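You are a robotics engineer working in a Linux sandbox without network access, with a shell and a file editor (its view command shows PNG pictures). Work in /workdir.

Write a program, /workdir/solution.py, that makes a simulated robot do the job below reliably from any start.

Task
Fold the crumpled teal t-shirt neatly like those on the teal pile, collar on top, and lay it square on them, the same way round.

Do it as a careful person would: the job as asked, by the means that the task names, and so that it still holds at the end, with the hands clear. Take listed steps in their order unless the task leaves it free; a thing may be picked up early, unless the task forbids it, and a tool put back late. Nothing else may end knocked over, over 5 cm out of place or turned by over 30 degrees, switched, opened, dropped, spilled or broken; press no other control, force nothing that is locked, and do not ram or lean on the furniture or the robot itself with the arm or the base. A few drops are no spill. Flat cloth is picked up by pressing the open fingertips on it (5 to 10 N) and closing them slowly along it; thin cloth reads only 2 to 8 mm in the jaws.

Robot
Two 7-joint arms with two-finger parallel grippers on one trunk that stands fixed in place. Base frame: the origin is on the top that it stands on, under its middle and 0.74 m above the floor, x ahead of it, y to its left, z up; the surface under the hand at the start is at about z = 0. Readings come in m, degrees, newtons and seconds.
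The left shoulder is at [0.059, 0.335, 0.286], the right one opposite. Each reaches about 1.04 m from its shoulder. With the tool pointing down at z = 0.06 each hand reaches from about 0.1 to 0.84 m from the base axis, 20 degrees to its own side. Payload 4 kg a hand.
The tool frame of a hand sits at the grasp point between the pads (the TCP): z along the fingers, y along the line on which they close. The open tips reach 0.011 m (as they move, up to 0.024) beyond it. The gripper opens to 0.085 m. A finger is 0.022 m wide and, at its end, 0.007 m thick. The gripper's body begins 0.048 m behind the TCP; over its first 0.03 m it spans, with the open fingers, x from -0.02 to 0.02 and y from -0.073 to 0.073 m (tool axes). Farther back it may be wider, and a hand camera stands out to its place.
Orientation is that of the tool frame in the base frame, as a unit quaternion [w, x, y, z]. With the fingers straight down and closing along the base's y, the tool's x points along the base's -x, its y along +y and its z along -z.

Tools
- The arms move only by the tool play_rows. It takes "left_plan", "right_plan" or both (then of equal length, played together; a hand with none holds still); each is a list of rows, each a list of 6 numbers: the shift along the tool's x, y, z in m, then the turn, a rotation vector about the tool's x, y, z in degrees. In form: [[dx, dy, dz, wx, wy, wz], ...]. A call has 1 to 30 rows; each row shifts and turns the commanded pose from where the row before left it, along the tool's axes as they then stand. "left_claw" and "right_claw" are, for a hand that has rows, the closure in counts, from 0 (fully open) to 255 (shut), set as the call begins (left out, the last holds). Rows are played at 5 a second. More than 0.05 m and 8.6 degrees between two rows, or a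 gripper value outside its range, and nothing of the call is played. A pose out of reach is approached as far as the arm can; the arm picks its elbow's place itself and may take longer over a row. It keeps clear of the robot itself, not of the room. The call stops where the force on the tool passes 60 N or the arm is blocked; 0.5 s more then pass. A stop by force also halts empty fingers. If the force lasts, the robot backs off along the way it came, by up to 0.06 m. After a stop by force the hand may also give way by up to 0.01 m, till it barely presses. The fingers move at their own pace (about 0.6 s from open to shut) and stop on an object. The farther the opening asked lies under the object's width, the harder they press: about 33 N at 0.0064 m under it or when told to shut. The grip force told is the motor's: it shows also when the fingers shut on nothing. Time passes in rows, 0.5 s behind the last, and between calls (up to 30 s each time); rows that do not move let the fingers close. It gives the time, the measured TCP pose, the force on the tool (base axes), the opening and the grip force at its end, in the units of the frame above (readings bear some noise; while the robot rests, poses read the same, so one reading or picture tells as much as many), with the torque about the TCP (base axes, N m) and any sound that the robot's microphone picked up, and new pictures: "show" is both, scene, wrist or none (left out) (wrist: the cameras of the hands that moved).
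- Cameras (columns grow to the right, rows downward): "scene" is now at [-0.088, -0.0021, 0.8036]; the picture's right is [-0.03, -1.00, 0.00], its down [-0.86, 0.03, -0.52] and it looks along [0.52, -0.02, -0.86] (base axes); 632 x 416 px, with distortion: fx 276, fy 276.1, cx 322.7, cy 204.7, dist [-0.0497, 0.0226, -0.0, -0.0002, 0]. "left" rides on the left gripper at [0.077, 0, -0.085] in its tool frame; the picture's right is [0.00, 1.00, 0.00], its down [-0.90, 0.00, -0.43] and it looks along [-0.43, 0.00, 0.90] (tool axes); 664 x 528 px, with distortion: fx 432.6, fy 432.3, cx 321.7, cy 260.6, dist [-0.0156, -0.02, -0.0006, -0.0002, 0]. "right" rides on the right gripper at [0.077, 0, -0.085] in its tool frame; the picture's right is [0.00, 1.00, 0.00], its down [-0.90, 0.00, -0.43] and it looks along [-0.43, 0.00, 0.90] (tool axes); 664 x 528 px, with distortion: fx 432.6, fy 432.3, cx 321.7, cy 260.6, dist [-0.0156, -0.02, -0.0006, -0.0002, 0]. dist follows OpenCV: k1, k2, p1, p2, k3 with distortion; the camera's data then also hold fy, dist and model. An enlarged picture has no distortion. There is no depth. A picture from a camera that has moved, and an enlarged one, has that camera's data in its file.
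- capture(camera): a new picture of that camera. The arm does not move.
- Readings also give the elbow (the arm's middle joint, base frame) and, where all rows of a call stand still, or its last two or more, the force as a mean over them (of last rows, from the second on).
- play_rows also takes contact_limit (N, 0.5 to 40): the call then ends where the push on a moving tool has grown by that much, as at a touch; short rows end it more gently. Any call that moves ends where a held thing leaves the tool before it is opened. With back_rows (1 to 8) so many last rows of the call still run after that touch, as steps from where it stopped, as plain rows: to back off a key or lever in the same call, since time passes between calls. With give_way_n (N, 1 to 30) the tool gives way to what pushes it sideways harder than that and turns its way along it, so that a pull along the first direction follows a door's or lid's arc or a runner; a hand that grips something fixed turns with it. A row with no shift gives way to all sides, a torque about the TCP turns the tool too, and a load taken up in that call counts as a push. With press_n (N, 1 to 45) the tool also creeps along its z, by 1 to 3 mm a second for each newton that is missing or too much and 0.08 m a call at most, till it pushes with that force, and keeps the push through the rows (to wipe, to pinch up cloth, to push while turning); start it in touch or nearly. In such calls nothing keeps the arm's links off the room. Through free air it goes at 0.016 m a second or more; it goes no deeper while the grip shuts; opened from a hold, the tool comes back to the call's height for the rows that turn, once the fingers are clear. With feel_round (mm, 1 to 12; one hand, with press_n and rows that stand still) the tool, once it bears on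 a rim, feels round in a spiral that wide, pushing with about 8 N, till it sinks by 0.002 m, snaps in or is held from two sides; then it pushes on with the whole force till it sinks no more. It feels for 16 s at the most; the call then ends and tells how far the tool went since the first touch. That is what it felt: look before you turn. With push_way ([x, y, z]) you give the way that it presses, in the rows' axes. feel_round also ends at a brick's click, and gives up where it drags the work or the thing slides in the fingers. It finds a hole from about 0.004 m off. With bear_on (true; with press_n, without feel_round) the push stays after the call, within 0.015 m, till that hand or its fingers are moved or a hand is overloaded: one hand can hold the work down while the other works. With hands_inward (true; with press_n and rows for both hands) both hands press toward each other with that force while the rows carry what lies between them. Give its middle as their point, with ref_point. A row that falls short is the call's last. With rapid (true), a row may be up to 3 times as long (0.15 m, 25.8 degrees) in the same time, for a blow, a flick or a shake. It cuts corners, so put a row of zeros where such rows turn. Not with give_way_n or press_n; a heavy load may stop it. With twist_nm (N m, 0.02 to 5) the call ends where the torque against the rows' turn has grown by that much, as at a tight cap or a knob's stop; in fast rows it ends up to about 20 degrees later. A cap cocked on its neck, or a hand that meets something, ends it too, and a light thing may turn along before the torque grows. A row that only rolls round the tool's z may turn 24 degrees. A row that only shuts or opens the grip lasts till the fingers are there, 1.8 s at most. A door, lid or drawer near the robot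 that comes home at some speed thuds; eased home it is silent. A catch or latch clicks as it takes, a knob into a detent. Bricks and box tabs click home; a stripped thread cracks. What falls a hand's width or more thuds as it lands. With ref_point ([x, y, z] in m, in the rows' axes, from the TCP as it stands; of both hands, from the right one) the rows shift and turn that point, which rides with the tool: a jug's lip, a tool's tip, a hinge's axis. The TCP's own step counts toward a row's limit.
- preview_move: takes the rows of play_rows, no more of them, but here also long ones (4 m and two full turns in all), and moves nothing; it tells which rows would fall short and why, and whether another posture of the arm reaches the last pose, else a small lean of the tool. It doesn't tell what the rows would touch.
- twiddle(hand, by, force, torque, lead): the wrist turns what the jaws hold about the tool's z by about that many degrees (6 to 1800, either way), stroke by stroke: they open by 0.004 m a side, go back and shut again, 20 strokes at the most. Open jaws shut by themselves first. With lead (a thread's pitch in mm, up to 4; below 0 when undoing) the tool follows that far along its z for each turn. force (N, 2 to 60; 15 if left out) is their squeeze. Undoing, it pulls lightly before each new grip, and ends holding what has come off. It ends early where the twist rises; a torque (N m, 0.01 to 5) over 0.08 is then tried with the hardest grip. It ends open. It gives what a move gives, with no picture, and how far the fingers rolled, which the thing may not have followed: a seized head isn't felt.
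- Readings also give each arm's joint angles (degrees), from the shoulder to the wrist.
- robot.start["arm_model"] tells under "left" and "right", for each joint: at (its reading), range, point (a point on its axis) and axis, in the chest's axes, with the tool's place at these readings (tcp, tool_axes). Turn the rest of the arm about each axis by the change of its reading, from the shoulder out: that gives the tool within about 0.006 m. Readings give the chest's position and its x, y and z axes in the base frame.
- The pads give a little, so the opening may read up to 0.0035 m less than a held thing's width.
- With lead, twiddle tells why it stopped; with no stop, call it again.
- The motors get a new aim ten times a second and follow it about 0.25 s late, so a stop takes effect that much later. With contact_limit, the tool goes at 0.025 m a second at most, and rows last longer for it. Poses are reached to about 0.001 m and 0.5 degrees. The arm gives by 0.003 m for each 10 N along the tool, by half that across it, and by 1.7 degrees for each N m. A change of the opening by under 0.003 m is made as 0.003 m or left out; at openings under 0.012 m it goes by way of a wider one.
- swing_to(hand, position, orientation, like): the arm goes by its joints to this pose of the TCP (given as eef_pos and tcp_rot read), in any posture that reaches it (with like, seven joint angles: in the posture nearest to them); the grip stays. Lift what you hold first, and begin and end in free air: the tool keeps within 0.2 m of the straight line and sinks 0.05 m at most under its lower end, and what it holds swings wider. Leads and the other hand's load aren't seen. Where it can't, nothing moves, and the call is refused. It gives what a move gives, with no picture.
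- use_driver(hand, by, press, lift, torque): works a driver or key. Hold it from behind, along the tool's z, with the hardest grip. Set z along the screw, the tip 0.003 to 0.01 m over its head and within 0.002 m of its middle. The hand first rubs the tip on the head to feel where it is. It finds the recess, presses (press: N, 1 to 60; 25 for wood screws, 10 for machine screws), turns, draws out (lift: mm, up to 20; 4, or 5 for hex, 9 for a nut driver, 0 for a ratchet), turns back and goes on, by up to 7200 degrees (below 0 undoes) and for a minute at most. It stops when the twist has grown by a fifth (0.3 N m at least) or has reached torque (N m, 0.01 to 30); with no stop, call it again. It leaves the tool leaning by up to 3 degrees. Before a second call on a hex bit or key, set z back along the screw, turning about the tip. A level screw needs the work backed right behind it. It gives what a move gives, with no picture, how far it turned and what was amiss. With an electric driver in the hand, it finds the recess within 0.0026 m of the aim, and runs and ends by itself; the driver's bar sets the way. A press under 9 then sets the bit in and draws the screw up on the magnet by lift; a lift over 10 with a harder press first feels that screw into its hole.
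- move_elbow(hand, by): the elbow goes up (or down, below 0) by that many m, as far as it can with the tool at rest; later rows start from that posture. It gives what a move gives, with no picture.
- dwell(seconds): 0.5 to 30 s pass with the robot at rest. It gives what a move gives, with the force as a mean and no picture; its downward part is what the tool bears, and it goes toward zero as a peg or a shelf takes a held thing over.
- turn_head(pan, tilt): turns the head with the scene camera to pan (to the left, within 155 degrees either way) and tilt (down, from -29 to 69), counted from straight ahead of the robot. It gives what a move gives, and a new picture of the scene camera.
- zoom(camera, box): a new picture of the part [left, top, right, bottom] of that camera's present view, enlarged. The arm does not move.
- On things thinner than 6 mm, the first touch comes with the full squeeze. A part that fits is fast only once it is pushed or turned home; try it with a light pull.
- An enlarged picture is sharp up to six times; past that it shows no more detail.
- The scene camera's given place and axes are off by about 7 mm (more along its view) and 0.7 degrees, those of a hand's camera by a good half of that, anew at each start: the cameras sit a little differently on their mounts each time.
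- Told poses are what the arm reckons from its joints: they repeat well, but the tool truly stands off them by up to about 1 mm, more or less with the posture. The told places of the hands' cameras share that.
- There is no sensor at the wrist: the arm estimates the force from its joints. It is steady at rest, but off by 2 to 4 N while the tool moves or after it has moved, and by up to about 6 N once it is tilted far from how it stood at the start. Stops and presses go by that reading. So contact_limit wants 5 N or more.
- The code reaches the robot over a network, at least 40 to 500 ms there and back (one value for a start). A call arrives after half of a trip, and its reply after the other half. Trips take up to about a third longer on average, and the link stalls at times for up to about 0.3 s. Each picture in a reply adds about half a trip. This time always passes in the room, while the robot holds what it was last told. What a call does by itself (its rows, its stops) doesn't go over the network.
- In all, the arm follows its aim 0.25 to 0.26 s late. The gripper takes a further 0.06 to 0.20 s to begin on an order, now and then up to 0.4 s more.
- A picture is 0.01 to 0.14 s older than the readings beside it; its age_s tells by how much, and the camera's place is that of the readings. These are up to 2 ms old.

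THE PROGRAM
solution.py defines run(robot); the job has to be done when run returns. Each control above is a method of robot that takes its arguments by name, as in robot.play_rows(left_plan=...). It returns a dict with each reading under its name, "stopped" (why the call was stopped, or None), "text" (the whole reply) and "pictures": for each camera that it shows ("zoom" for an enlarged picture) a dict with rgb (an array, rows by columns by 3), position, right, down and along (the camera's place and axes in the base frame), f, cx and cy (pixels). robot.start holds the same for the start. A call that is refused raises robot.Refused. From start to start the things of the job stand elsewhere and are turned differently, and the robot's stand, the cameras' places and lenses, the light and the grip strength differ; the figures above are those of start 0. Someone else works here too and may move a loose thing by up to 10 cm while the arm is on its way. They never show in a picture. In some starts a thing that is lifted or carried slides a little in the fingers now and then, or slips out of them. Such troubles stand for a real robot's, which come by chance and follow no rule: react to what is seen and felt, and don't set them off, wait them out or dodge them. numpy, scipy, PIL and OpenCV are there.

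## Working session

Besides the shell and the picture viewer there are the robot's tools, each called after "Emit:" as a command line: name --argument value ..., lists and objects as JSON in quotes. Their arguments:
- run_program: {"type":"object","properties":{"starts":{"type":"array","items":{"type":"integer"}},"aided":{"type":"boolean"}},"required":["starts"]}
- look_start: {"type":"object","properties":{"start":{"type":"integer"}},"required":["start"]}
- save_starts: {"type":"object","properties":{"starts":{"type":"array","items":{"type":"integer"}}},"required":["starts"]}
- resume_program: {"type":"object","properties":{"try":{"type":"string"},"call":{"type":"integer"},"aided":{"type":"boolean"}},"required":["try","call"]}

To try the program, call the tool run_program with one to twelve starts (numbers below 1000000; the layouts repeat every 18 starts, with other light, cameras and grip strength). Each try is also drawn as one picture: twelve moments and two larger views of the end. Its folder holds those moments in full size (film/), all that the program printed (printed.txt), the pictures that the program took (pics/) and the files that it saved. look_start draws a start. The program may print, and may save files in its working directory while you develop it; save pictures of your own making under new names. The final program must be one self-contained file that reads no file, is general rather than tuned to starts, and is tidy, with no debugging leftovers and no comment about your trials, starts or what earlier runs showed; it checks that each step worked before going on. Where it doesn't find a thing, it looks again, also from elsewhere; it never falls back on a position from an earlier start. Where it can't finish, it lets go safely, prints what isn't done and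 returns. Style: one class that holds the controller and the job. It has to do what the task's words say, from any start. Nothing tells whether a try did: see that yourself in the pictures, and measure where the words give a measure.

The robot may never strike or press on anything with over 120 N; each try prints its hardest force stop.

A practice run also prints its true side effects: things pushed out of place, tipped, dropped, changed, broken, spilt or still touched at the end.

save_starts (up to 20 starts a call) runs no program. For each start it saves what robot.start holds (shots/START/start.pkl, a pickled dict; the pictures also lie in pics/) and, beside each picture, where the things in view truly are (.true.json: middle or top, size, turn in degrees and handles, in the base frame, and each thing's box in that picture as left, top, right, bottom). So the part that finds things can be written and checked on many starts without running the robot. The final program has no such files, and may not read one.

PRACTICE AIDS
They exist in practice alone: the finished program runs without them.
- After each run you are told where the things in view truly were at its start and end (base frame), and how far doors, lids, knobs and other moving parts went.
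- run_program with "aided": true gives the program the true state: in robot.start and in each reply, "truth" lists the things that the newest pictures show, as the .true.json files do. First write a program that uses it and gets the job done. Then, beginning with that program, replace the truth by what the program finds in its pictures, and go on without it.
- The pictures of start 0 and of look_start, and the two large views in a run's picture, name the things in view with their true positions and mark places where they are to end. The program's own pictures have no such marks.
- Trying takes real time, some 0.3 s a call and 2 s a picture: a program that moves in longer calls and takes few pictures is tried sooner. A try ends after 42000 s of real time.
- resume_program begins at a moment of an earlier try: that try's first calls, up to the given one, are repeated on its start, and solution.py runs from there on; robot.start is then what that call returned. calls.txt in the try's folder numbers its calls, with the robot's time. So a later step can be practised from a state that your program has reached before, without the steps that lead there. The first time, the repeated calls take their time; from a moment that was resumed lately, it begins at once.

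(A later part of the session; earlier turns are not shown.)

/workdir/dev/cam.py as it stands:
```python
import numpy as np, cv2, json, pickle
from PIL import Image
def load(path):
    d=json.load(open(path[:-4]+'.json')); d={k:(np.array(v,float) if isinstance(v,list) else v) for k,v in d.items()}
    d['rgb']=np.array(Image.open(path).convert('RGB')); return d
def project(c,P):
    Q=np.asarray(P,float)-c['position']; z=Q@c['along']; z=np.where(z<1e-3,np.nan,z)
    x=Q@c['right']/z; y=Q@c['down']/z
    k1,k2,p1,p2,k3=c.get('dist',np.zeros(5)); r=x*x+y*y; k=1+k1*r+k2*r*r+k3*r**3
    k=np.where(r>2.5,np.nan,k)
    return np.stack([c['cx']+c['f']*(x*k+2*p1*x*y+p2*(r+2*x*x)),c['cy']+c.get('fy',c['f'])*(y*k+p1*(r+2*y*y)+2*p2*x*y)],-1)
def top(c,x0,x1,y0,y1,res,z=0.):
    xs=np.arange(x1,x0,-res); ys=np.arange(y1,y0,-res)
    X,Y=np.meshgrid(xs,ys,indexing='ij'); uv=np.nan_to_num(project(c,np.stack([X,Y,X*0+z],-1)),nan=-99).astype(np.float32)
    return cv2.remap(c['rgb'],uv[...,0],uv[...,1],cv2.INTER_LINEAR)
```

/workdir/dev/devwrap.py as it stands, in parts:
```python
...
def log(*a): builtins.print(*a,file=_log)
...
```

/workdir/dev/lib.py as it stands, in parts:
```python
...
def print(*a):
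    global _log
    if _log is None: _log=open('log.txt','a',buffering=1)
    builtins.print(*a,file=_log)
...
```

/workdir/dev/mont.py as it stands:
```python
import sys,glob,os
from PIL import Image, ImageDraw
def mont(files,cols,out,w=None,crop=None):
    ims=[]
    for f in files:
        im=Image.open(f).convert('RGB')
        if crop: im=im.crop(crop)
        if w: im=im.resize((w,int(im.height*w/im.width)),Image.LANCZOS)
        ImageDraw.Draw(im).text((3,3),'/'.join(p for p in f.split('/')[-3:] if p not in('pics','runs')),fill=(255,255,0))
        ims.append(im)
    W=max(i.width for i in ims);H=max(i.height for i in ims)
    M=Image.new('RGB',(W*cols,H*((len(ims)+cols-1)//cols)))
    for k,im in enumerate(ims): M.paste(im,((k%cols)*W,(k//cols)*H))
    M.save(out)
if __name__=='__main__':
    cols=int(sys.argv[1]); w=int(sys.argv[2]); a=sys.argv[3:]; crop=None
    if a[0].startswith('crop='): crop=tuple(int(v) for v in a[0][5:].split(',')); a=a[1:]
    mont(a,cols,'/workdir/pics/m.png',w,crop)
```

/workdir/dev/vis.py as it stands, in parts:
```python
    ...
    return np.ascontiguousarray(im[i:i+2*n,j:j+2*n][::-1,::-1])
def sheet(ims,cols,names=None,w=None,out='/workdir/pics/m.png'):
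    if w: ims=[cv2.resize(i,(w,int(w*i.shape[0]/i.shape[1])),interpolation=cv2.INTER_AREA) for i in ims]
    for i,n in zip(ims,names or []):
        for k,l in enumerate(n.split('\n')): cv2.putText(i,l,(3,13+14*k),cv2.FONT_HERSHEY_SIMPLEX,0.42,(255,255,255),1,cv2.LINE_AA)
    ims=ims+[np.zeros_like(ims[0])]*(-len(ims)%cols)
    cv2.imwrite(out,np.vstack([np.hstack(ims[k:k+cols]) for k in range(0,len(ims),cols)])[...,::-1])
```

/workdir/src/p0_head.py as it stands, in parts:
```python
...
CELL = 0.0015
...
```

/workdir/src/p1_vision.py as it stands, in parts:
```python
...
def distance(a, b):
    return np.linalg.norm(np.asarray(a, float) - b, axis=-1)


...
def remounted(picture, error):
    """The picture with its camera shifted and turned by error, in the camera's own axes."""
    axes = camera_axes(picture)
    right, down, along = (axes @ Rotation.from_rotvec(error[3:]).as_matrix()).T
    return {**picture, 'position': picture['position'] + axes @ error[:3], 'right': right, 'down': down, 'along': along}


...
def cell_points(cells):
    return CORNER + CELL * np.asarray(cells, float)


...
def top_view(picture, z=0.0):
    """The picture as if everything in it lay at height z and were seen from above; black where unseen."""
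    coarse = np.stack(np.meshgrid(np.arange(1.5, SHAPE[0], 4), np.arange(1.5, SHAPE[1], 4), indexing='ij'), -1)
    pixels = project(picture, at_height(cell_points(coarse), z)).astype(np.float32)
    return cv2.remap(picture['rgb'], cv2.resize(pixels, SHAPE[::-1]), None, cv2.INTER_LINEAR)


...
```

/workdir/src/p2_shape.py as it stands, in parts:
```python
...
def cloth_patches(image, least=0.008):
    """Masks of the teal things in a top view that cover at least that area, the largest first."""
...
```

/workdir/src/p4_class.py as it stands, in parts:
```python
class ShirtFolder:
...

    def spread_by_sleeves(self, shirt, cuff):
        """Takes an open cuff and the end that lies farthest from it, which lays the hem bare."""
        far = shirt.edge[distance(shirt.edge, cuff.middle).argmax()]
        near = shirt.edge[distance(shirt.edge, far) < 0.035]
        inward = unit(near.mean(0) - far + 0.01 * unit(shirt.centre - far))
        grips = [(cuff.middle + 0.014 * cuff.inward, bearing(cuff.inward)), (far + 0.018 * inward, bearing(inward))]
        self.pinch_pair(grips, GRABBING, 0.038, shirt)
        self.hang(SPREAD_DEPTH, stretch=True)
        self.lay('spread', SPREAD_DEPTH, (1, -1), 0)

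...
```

View /workdir/runs/006_start214/film.png

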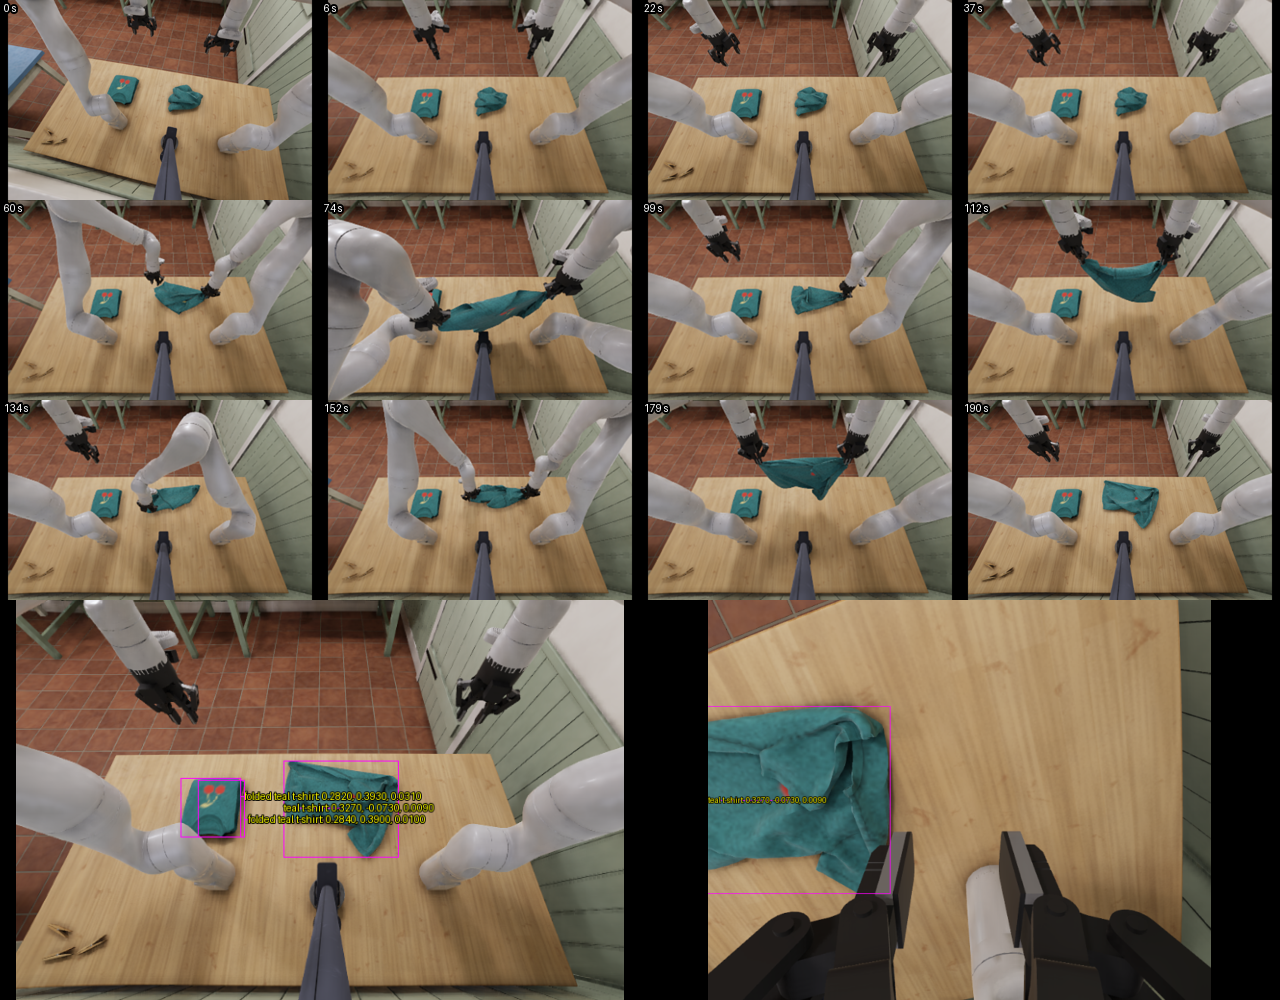

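```bash
cd /workdir/dev; cat vis.py; cat > looks.py <<'E'
"""looks.py run start[,start..] [size] [from] : top views of every LOOK, a row per start"""
import sys,re,glob,pickle,cv2,numpy as np
from vis import *
from cam import load
run=sys.argv[1]; size=int(sys.argv[3]) if len(sys.argv)>3 else 170; first=sys.argv[4] if len(sys.argv)>4 else None; half=float(sys.argv[5]) if len(sys.argv)>5 else .33
rows=[]
for st in sys.argv[2].split(','):
    d=f'/workdir/runs/{run}_start{st}'; M=pickle.load(open(d+'/mounts.pkl','rb')); row=[]; step='start'; on=first in(None,'-')
    L=open(d+'/log.txt').read().split('\n')[:600]
    for i,ln in enumerate(L):
        if ln.startswith('== '): step=ln[3:].replace('spread_by_','').replace('take_','')
        if ln.startswith('TROUBLE'): step+='!'
        m=re.match(r'\s+LOOK (\d+)',ln)
        if m:
            if first and first in step: on=True
            if not on: continue
            f=glob.glob(f'{d}/pics/{int(m[1]):03d}_*.png')[0]; p=remounted(load(f),M['scene']); im=top_view(p,0.004)
            P=cloth_patches(im); c=re.search(r"own_corners': (\[\[.*?\]\])",ln)
            c=np.mean(eval(c[1]),0) if c else np.array([.33,0])
            P=min(P,key=lambda q:distance(cell_points(np.argwhere(q).mean(0)),c)); c=np.argwhere(P); c=(c.min(0)+c.max(0))//2; h=int(half/CELL)
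            im=np.pad(im,((h,h),(h,h),(0,0)))[c[0]:c[0]+2*h,c[1]:c[1]+2*h][::-1,::-1]
            im=cv2.resize(im,(size,size),interpolation=cv2.INTER_AREA if size<2*h else cv2.INTER_CUBIC); cv2.putText(im,f'{st}:{m[1]} {step}',(2,11),0,.38,(255,255,255),1); row.append(im)
    rows.append(row)
n=min(max(map(len,rows)),1700//size); out=[]
for r in rows:
    for k in range(0,len(r),n): q=r[k:k+n]; out.append(np.hstack(q+[np.zeros((size,size,3),np.uint8)]*(n-len(q))))
cv2.imwrite('/workdir/pics/m.png',np.vstack(out)[...,::-1])
E
python3 looks.py 006 0,19,39,59,79,98 190
```

```text
import sys,glob,time,os
for f in ('p0_head','p1_vision','p2_shape'): exec(open(f'/workdir/src/{f}.py').read())
from cam import load
np.set_printoptions(precision=3,suppress=True,linewidth=200)
def px(p): c=point_cells(p); return (int(c[1]),int(c[0]))
def crop(im,c,r=0.33):
    i,j=point_cells(c); n=int(r/CELL); im=np.pad(im,((n,n),(n,n),(0,0)))
    return np.ascontiguousarray(im[i:i+2*n,j:j+2*n][::-1,::-1])
def sheet(ims,cols,names=None,w=None,out='/workdir/pics/m.png'):
    if w: ims=[cv2.resize(i,(w,int(w*i.shape[0]/i.shape[1])),interpolation=cv2.INTER_AREA) for i in ims]
    for i,n in zip(ims,names or []):
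        for k,l in enumerate(n.split('\n')): cv2.putText(i,l,(3,13+14*k),cv2.FONT_HERSHEY_SIMPLEX,0.42,(255,255,255),1,cv2.LINE_AA)
    ims=ims+[np.zeros_like(ims[0])]*(-len(ims)%cols)
    cv2.imwrite(out,np.vstack([np.hstack(ims[k:k+cols]) for k in range(0,len(ims),cols)])[...,::-1])Traceback (most recent call last):
  File "/workdir/dev/looks.py", line 17, in <module>
    f=glob.glob(f'{d}/pics/{int(m[1]):03d}_*.png')[0]; p=remounted(load(f),M['scene']); im=top_view(p,0.004)
      ~~~~~~~~~~~~~~~~~~~~~~~~~~~~~~~~~~~~~~~~~~~~^^^
IndexError: list index out of range
```

```bash
cd /workdir/runs; ls 006_start19/pics | grep png | tr '\n' ' '; grep -c . 006_start19/log.txt; grep LOOK 006_start19/log.txt | cut -c1-30 | tr '\n' ' '; cat ../dev/cam.py
```

```text
000_left.png 000_right.png 000_scene.png 001_scene.png 003_left.png 005_right.png 007_left.png 008_right.png 011_left.png 012_right.png 014_zoom.png 015_zoom.png 016_scene.png 018_left.png 021_left.png 023_zoom.png 027_zoom.png 033_zoom.png 035_zoom.png 048_zoom.png 050_zoom.png 056_zoom.png 070_zoom.png 073_zoom.png 083_zoom.png 085_zoom.png 094_zoom.png 097_zoom.png 105_zoom.png 108_zoom.png 120_left.png 122_zoom.png 139
   LOOK 20 area=0.035 print=0.    LOOK 26 area=0.054 print=0.    LOOK 37 area=0.109 print=0.    LOOK 54 area=0.133 print=0.    LOOK 64 area=0.100 print=0.    LOOK 73 area=0.066 print=0.    LOOK 82 area=0.031 print=0. import numpy as np, cv2, json, pickle
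from PIL import Image
def load(path):
    d=json.load(open(path[:-4]+'.json')); d={k:(np.array(v,float) if isinstance(v,list) else v) for k,v in d.items()}
    d['rgb']=np.array(Image.open(path).convert('RGB')); return d
def project(c,P):
    Q=np.asarray(P,float)-c['position']; z=Q@c['along']; z=np.where(z<1e-3,np.nan,z)
    x=Q@c['right']/z; y=Q@c['down']/z
    k1,k2,p1,p2,k3=c.get('dist',np.zeros(5)); r=x*x+y*y; k=1+k1*r+k2*r*r+k3*r**3
    k=np.where(r>2.5,np.nan,k)
    return np.stack([c['cx']+c['f']*(x*k+2*p1*x*y+p2*(r+2*x*x)),c['cy']+c.get('fy',c['f'])*(y*k+p1*(r+2*y*y)+2*p2*x*y)],-1)
def top(c,x0,x1,y0,y1,res,z=0.):
    xs=np.arange(x1,x0,-res); ys=np.arange(y1,y0,-res)
    X,Y=np.meshgrid(xs,ys,indexing='ij'); uv=np.nan_to_num(project(c,np.stack([X,Y,X*0+z],-1)),nan=-99).astype(np.float32)
    return cv2.remap(c['rgb'],uv[...,0],uv[...,1],cv2.INTER_LINEAR)
```

```bash
cd /workdir/dev; python3 - <<'E'
s=open('looks.py').read()
s=s.replace("    for i,ln in enumerate(L):\n","    Z=sorted(glob.glob(d+'/pics/*_zoom.png'),key=lambda f:int(f.split('/')[-1].split('_')[0])); nz=0\n    for i,ln in enumerate(L):\n        nz+=bool(re.match(r'\\d+ zoom',ln))\n")
s=s.replace("f=glob.glob(f'{d}/pics/{int(m[1]):03d}_*.png')[0];","f=Z[nz-1];")
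open('looks.py','w').write(s)
E
python3 looks.py 006 0,19,39,59,79,98 190
```

```text
(no output)
```

View /workdir/pics/m.png

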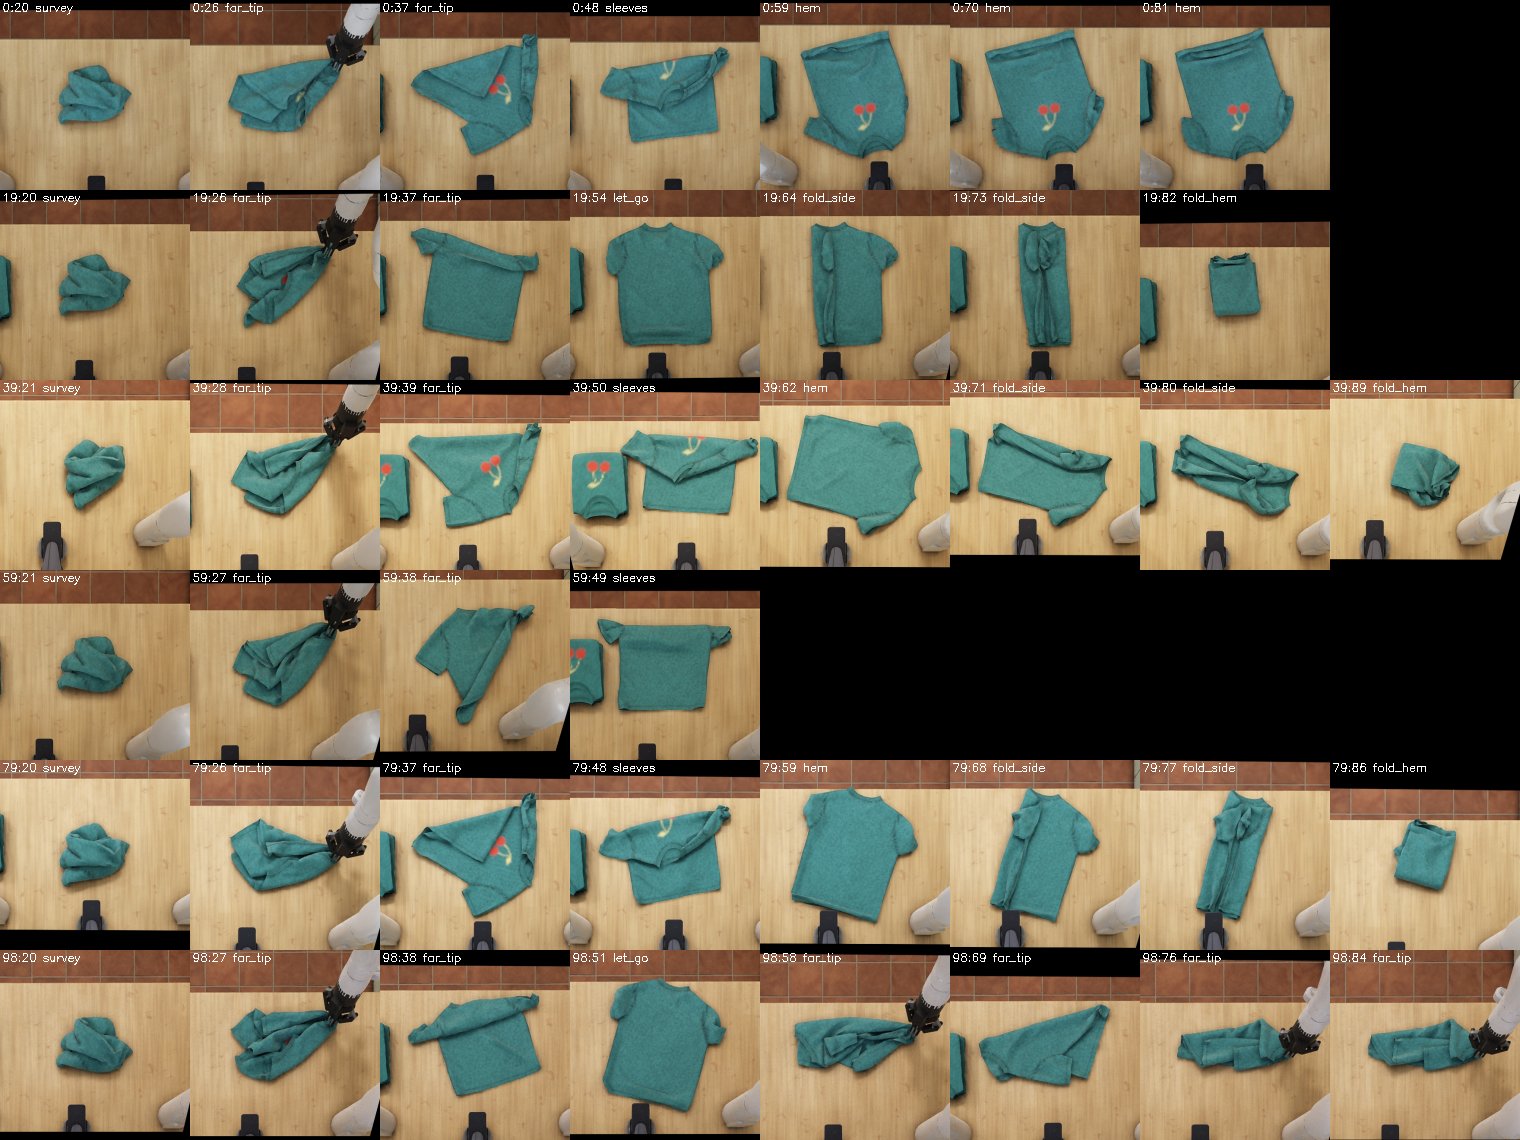

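```bash
cd /workdir/dev; python3 looks.py 006 117,136,155,174,194,214 170
```

```text
(no output)
```

View /workdir/pics/m.png

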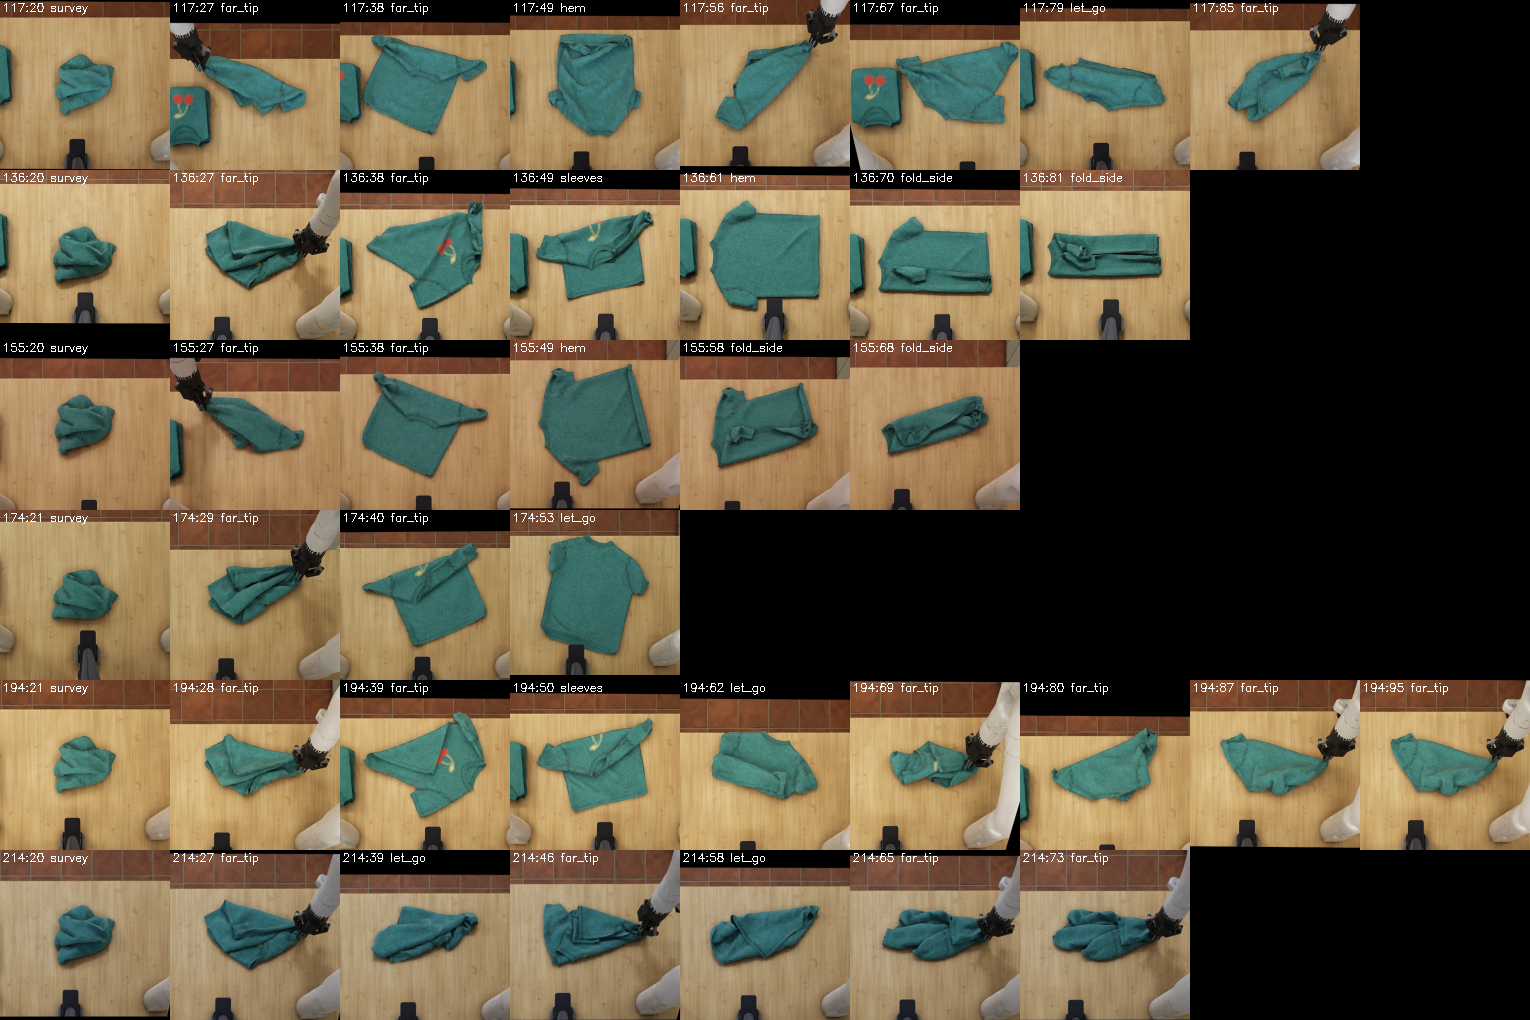

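```bash
cd /workdir/dev; python3 - <<'E'
s=open('looks.py').read()
s=s.replace("if first and first in step: on=True","if first and (first in step or (first=='hem' and 'let_go' in step)): on=True")
open('looks.py','w').write(s)
E
python3 looks.py 006 19,79,136 400 hem 0.28; cd ../runs; for s in 19 79 136 39 155; do echo $s; head -1 006_start$s/log.txt; grep "flat?\|half\|strip\|packet\|pile {" 006_start$s/log.txt | sed 's/\(\.[0-9]\{3\}\)[0-9]*/\1/g' | cut -c1-260 | tr '\n' ';'; echo; done
```

```text
19
{'hem': (45, 0.035, 0.014, 35), 'side': (90, 0.036, 30, 0.7), 'sleeve': (0.035, 0.03), 'up': (0, 0.04, 0), 'carry': (0, 0.045, 0.008, 20)}
   pile {'centre': [0.335, 0.344], 'length': 0.222, 'width': 0.182, 'angle': 181.661, 'top': 0.036, 'mark': [0.394, 0.344], 'origin': [0.446, 0.347]} [([0.332, 0.343, 0.031], 91.0), ([0.334, 0.34, 0.01], 89.0)];   flat? 0.339 0.315;   flat? 0.421 0.315;   half 0.426 0.231;   strip 0.428 0.153;   packet 0.206 0.159;
79
{'hem': (0, 0.032, 0.014, 0), 'side': (90, 0.036, 30, 0.7), 'sleeve': (0.035, 0.03), 'up': (0, 0.04, 30), 'carry': (0, 0.045, 0.008, 20)}
   pile {'centre': [0.284, 0.392], 'length': 0.223, 'width': 0.183, 'angle': 181.457, 'top': 0.034, 'mark': [0.344, 0.392], 'origin': [0.396, 0.395]} [([0.282, 0.393, 0.031], 91.0), ([0.284, 0.39, 0.01], 89.0)];   flat? 0.293 0.306;   flat? 0.425 0.312;   half 0.425 0.237;   strip 0.427 0.155;   packet 0.211 0.178;
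136
{'hem': (0, 0.032, 0.014, 35), 'side': (90, 0.036, 30, 0.7), 'sleeve': (0.02, 0.01), 'up': (90, 0.032, 20), 'carry': (0, 0.06, 0.012, 45)}
   pile {'centre': [0.286, 0.393], 'length': 0.222, 'width': 0.182, 'angle': 181.289, 'top': 0.036, 'mark': [0.346, 0.393], 'origin': [0.397, 0.395]} [([0.282, 0.393, 0.031], 91.0), ([0.284, 0.39, 0.01], 89.0)];   flat? 0.282 0.304;   flat? 0.423 0.317;   half 0.430 0.231;   strip 0.428 0.156;
39
{'hem': (90, 0.035, 0.016, 35), 'side': (0, 0.036, 20, 0.7), 'sleeve': (0.035, 0.03), 'up': (0, 0.04, 0), 'carry': (90, 0.06, 0.02, 45)}
   pile {'centre': [0.284, 0.293], 'length': 0.22, 'width': 0.181, 'angle': 181.504, 'top': 0.038, 'mark': [0.343, 0.293], 'origin': [0.394, 0.296]} [([0.282, 0.293, 0.031], 91.0), ([0.284, 0.29, 0.01], 89.0)];   flat? 0.283 0.305;   flat? 0.436 0.313;   half 0.433 0.228;   strip 0.427 0.133;   packet 0.209 0.182;
155
{'hem': (0, 0.032, 0.014, 0), 'side': (0, 0.036, 20, 0.7), 'sleeve': (0.02, 0.01), 'up': (90, 0.032, 20), 'carry': (90, 0.06, 0.02, 45)}
   pile {'centre': [0.334, 0.442], 'length': 0.22, 'width': 0.181, 'angle': 181.475, 'top': 0.038, 'mark': [0.393, 0.443], 'origin': [0.443, 0.445]} [([0.332, 0.443, 0.031], 91.0), ([0.334, 0.44, 0.01], 89.0)];   flat? 0.331 0.320;   flat? 0.404 0.316;   half 0.401 0.212;   strip 0.400 0.126;
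```

View /workdir/pics/m.png

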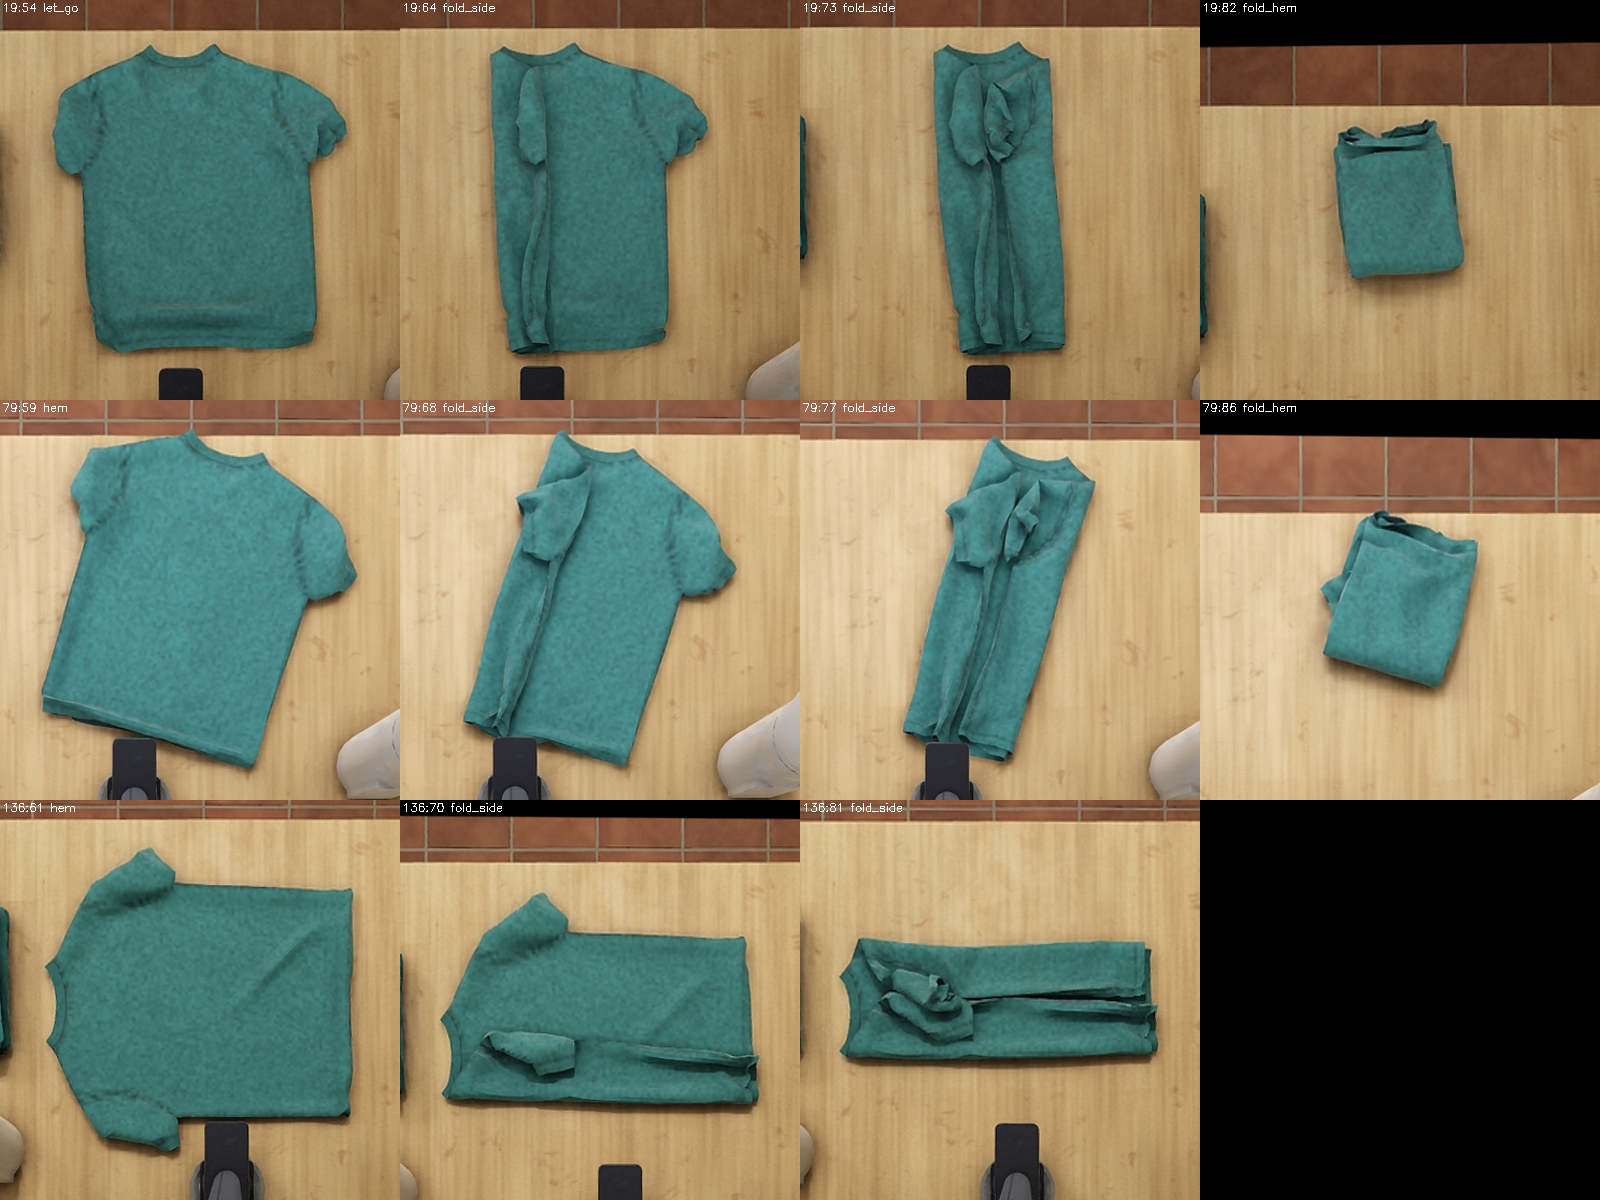

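```bash
cd /workdir/runs; F=""; for s in 19 79 39; do F="$F $(ls 006_start$s/pics/*_left.png | sort | tail -1)"; done; for s in 19 79 39; do F="$F $(ls 006_start$s/pics/*_zoom.png | sort | tail -1)"; done; python3 ../dev/mont.py 3 520 $F; for s in 19 79; do sed -n '/== put_on_pile/,$p' 006_start$s/log.txt | cut -c1-150 | head -11;  grep END 006_start$s/log.txt | cut -c1-700; done
```

```text
== put_on_pile
83 t=181.1 w=3925 n=14  l: [ 0.34  -0.021  0.07 ] [97. -0.  0.] F[-1.  2. -1.] o=0.0452
84 zoom {'camera': 'scene', 'box': [213, 92, 440, 289]}
85 t=182.7 w=3962 n=3  l: [ 0.342 -0.022  0.005] [97.  0.  0.] F[-1.  1.  9.] o=0.0461
86 t=184.0 w=4028 n=1  l: [ 0.343 -0.023  0.007] [97.  0. -0.] F[-1.  1. 13.] o=0.0064
87 t=187.4 w=4154 n=10  l: [ 0.491 -0.005  0.284] [97. -0.  0.] F[-2.  2. -2.] o=0.0055
88 t=190.8 w=4265 n=13  l: [0.179 0.338 0.285] [92. -7. -0.] F[-2.  1. -1.] o=0.0055
89 t=195.5 w=4425 n=18  l: [0.43  0.347 0.053] [ 92. -20.  -1.] F[-3.  0.  1.] o=0.0055
90 t=196.8 w=4476 n=1  l: [0.43  0.346 0.052] [ 92. -20.  -1.] F[-1.  2. -1.] o=0.0493
91 t=198.0 w=4506 n=3  l: [0.442 0.346 0.16 ] [92. -8. -0.] F[-2. -1. -0.] o=0.0493
92 t=200.2 w=4511 n=7  l: [0.371 0.35  0.331] [92.  0.  0.] F[-2.  0. -1.] o=0.0493
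   END {'name': 'teal t-shirt', 'centre': [0.351, 0.342, 0.057], 'corners': [[0.439, 0.418, 0.053], [0.233, 0.409, 0.046], [0.252, 0.259, 0.058], [0.447, 0.273, 0.062]], 'top_z': 0.082, 'own_corners': [[0.253, 0.302, 0.047], [0.261, 0.38, 0.059], [0.347, 0.371, 0.07], [0.332, 0.31, 0.06]], 'lies_open': 0.24, 'neck': [0.241, 0.345, 0.043]} [{'name': 'folded teal t-shirt', 'centre': [0.332, 0.343, 0.031], 'size': [0.189, 0.229, 0.021], 'yaw': 91.0, 'tilt': 0, 'foot_top_z': [0.021, 0.042]}, {'name': 'folded teal t-shirt', 'centre': [0.334, 0.34, 0.01], 'size': [0.189, 0.229, 0.021], 'yaw': 89.0, 'tilt': 0, 'foot_top_z': [-0.002, 0.022]}]
== put_on_pile
87 t=197.4 w=4482 n=14  l: [ 0.304 -0.075  0.071] [74.  0.  0.] F[-0.  1.  0.] o=0.0452
88 zoom {'camera': 'scene', 'box': [258, 122, 441, 284]}
89 t=199.1 w=4509 n=3  l: [ 0.305 -0.075  0.003] [74.  0. -0.] F[-1.  0.  4.] o=0.0456
90 t=200.6 w=4552 n=1  l: [ 0.306 -0.077  0.005] [74.  0. -0.] F[-0.  0.  6.] o=0.0048
91 t=204.0 w=4631 n=10  l: [ 0.45  -0.116  0.289] [74. -0.  0.] F[-1.  0. -2.] o=0.0048
92 t=209.2 w=4759 n=19  l: [0.129 0.387 0.288] [92. -9. -8.] F[ 0.  0. -1.] o=0.0048
93 t=214.1 w=4949 n=21  l: [0.383 0.394 0.052] [ 91. -20.  -1.] F[-4.  1.  5.] o=0.0048
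94 t=215.8 w=5010 n=1  l: [0.383 0.393 0.052] [ 91. -20.  -1.] F[ 0.  1. -1.] o=0.05
95 t=217.1 w=5042 n=3  l: [0.395 0.394 0.159] [92. -8. -1.] F[-0.  0. -2.] o=0.05
96 t=219.2 w=5047 n=7  l: [0.372 0.349 0.33 ] [92.  0.  0.] F[-1.  1. -1.] o=0.05
   END {'name': 'teal t-shirt', 'centre': [0.302, 0.396, 0.056], 'corners': [[0.39, 0.472, 0.057], [0.186, 0.466, 0.052], [0.197, 0.317, 0.054], [0.396, 0.314, 0.066]], 'top_z': 0.083, 'own_corners': [[0.204, 0.352, 0.051], [0.192, 0.412, 0.05], [0.276, 0.494, 0.041], [0.275, 0.388, 0.056]], 'lies_open': 0.25, 'neck': [0.192, 0.404, 0.052]} [{'name': 'folded teal t-shirt', 'centre': [0.282, 0.393, 0.031], 'size': [0.189, 0.229, 0.021], 'yaw': 91.0, 'tilt': 0, 'foot_top_z': [0.021, 0.042]}, {'name': 'folded teal t-shirt', 'centre': [0.284, 0.39, 0.01], 'size': [0.189, 0.229, 0.021], 'yaw': 89.0, 'tilt': 0, 'foot_top_z': [-0.002, 0.022]}]
```

View /workdir/pics/m.png

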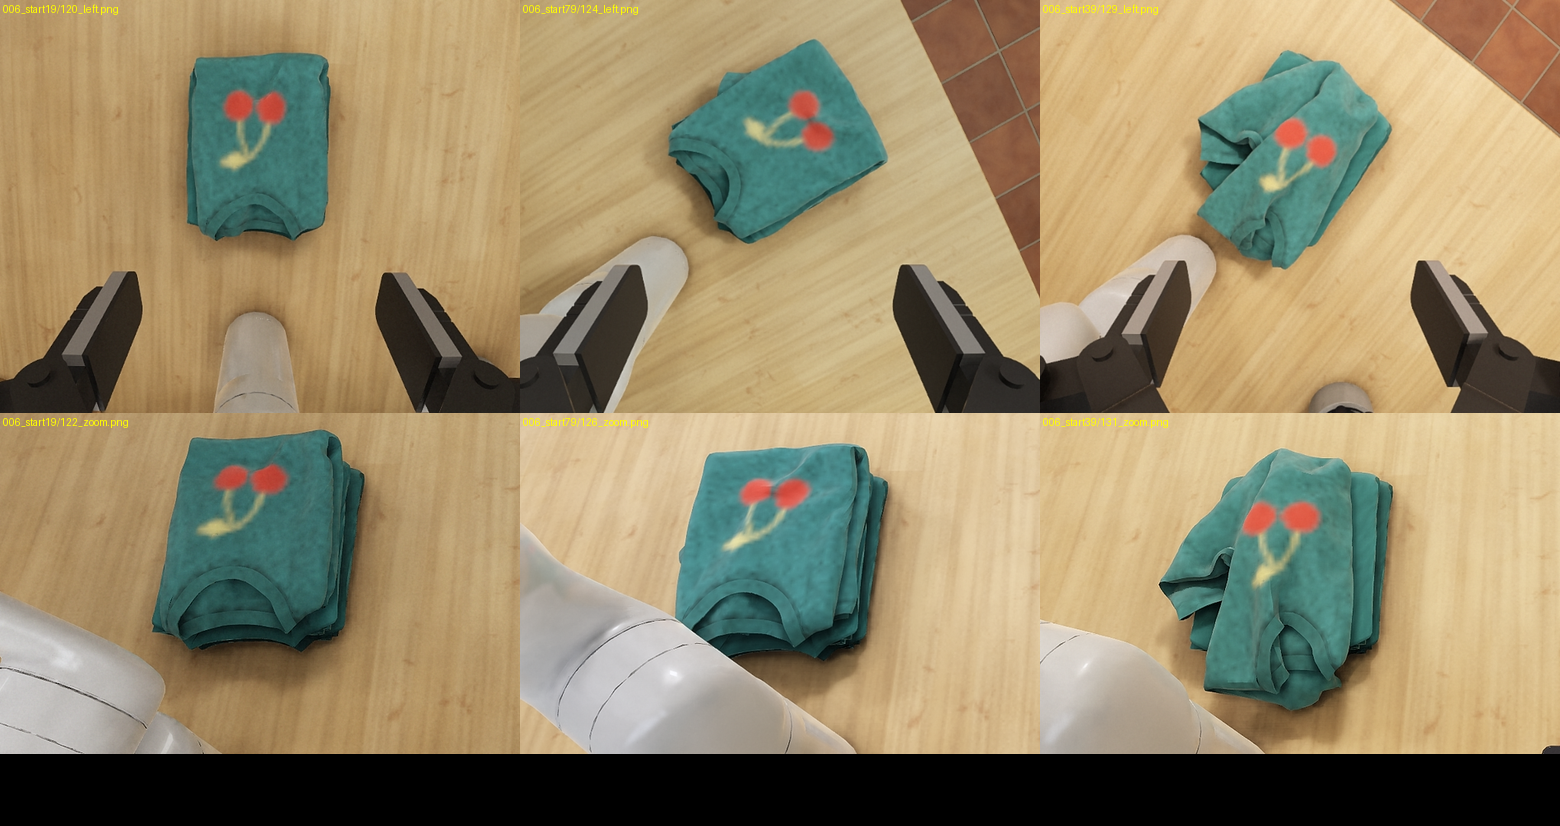

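```bash
cd /workdir/dev; cat kin.py; python3 - <<'E'
import pickle,numpy as np
s=pickle.load(open('/workdir/shots/0/start.pkl','rb'))
for h in ('left','right'):
    m=s['arm_model'][h]
    print({k:v for k,v in m.items() if k!='joints'})
    for j in m['joints']: print(j)
for n in range(18):
    s=pickle.load(open(f'/workdir/shots/{n}/start.pkl','rb')); print(n,s['left_joint angles'],s['right_joint angles'])
E
```

```text
import numpy as np, pickle
from scipy.spatial.transform import Rotation as Rot
class Arm:
    def __init__(s,m,chest=np.array([0,0,0.2858])):
        s.at=np.radians(m['at']); s.lim=np.radians(m['range']); s.pt=np.array(m['point'])+chest; s.ax=np.array(m['axis']); s.ax/=np.linalg.norm(s.ax,axis=1)[:,None]
        s.tcp=np.array(m['tcp'])+chest; s.R=np.array(m['tool_axes']).T
    def fk(s,q):
        R=np.eye(3);t=np.zeros(3);P=[];A=[]
        for i in range(7):
            P.append(R@s.pt[i]+t);A.append(R@s.ax[i])
            Ri=Rot.from_rotvec(s.ax[i]*(q[i]-s.at[i])).as_matrix()
            t=t+R@(s.pt[i]-Ri@s.pt[i]);R=R@Ri
        return R@s.tcp+t,R@s.R,np.array(P),np.array(A)
    def ik(s,q,p,R,it=30):
        q=q.copy()
        for _ in range(it):
            p0,R0,P,A=s.fk(q)
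            e=np.r_[p-p0,0.3*Rot.from_matrix(R@R0.T).as_rotvec()]
            if np.linalg.norm(e)<1e-4: break
            J=np.vstack([np.cross(A,p0-P).T,0.3*A.T])
            dq=J.T@np.linalg.solve(J@J.T+1e-4*np.eye(6),e)
            q=np.clip(q+np.clip(dq,-.2,.2),s.lim[:,0],s.lim[:,1])
        return q,np.linalg.norm(e)
{'at': [-14.77, 7.9, -34.89, 96.07, 4.7, 77.44, 159.11], 'range': [[-175.0, 175.0], [-126.0, 126.0], [-175.0, 175.0], [2.0, 145.0], [-175.0, 175.0], [-117.0, 117.0], [-175.0, 175.0]], 'point': [[0.06, 0.33, -0.1283], [0.0586, 0.3352, 0.0], [0.085, 0.3487, 0.2084], [0.1108, 0.3501, 0.4173], [0.2987, 0.2717, 0.3726], [0.3953, 0.2347, 0.3496], [0.3954, 0.2347, 0.1822]], 'axis': [[0.0, 0.0, -1.0], [-0.255, 0.9669, 0.0], [0.1329, 0.0351, 0.9905], [0.3387, 0.9376, -0.0786], [0.9122, -0.3477, -0.2169], [0.3565, 0.9343, 0.0014], [0.001, 0.0011, -1.0]], 'slides': [False, False, False, False, False, False, False], 'tcp': [0.3956, 0.2349, 0.0401], 'tool_axes': [[-1.0, -0.0001, -0.001], [-0.0001, 1.0, 0.0011], [0.001, 0.0011, -1.0]]}Traceback (most recent call last):
  File "<stdin>", line 6, in <module>
KeyError: 'joints'
```

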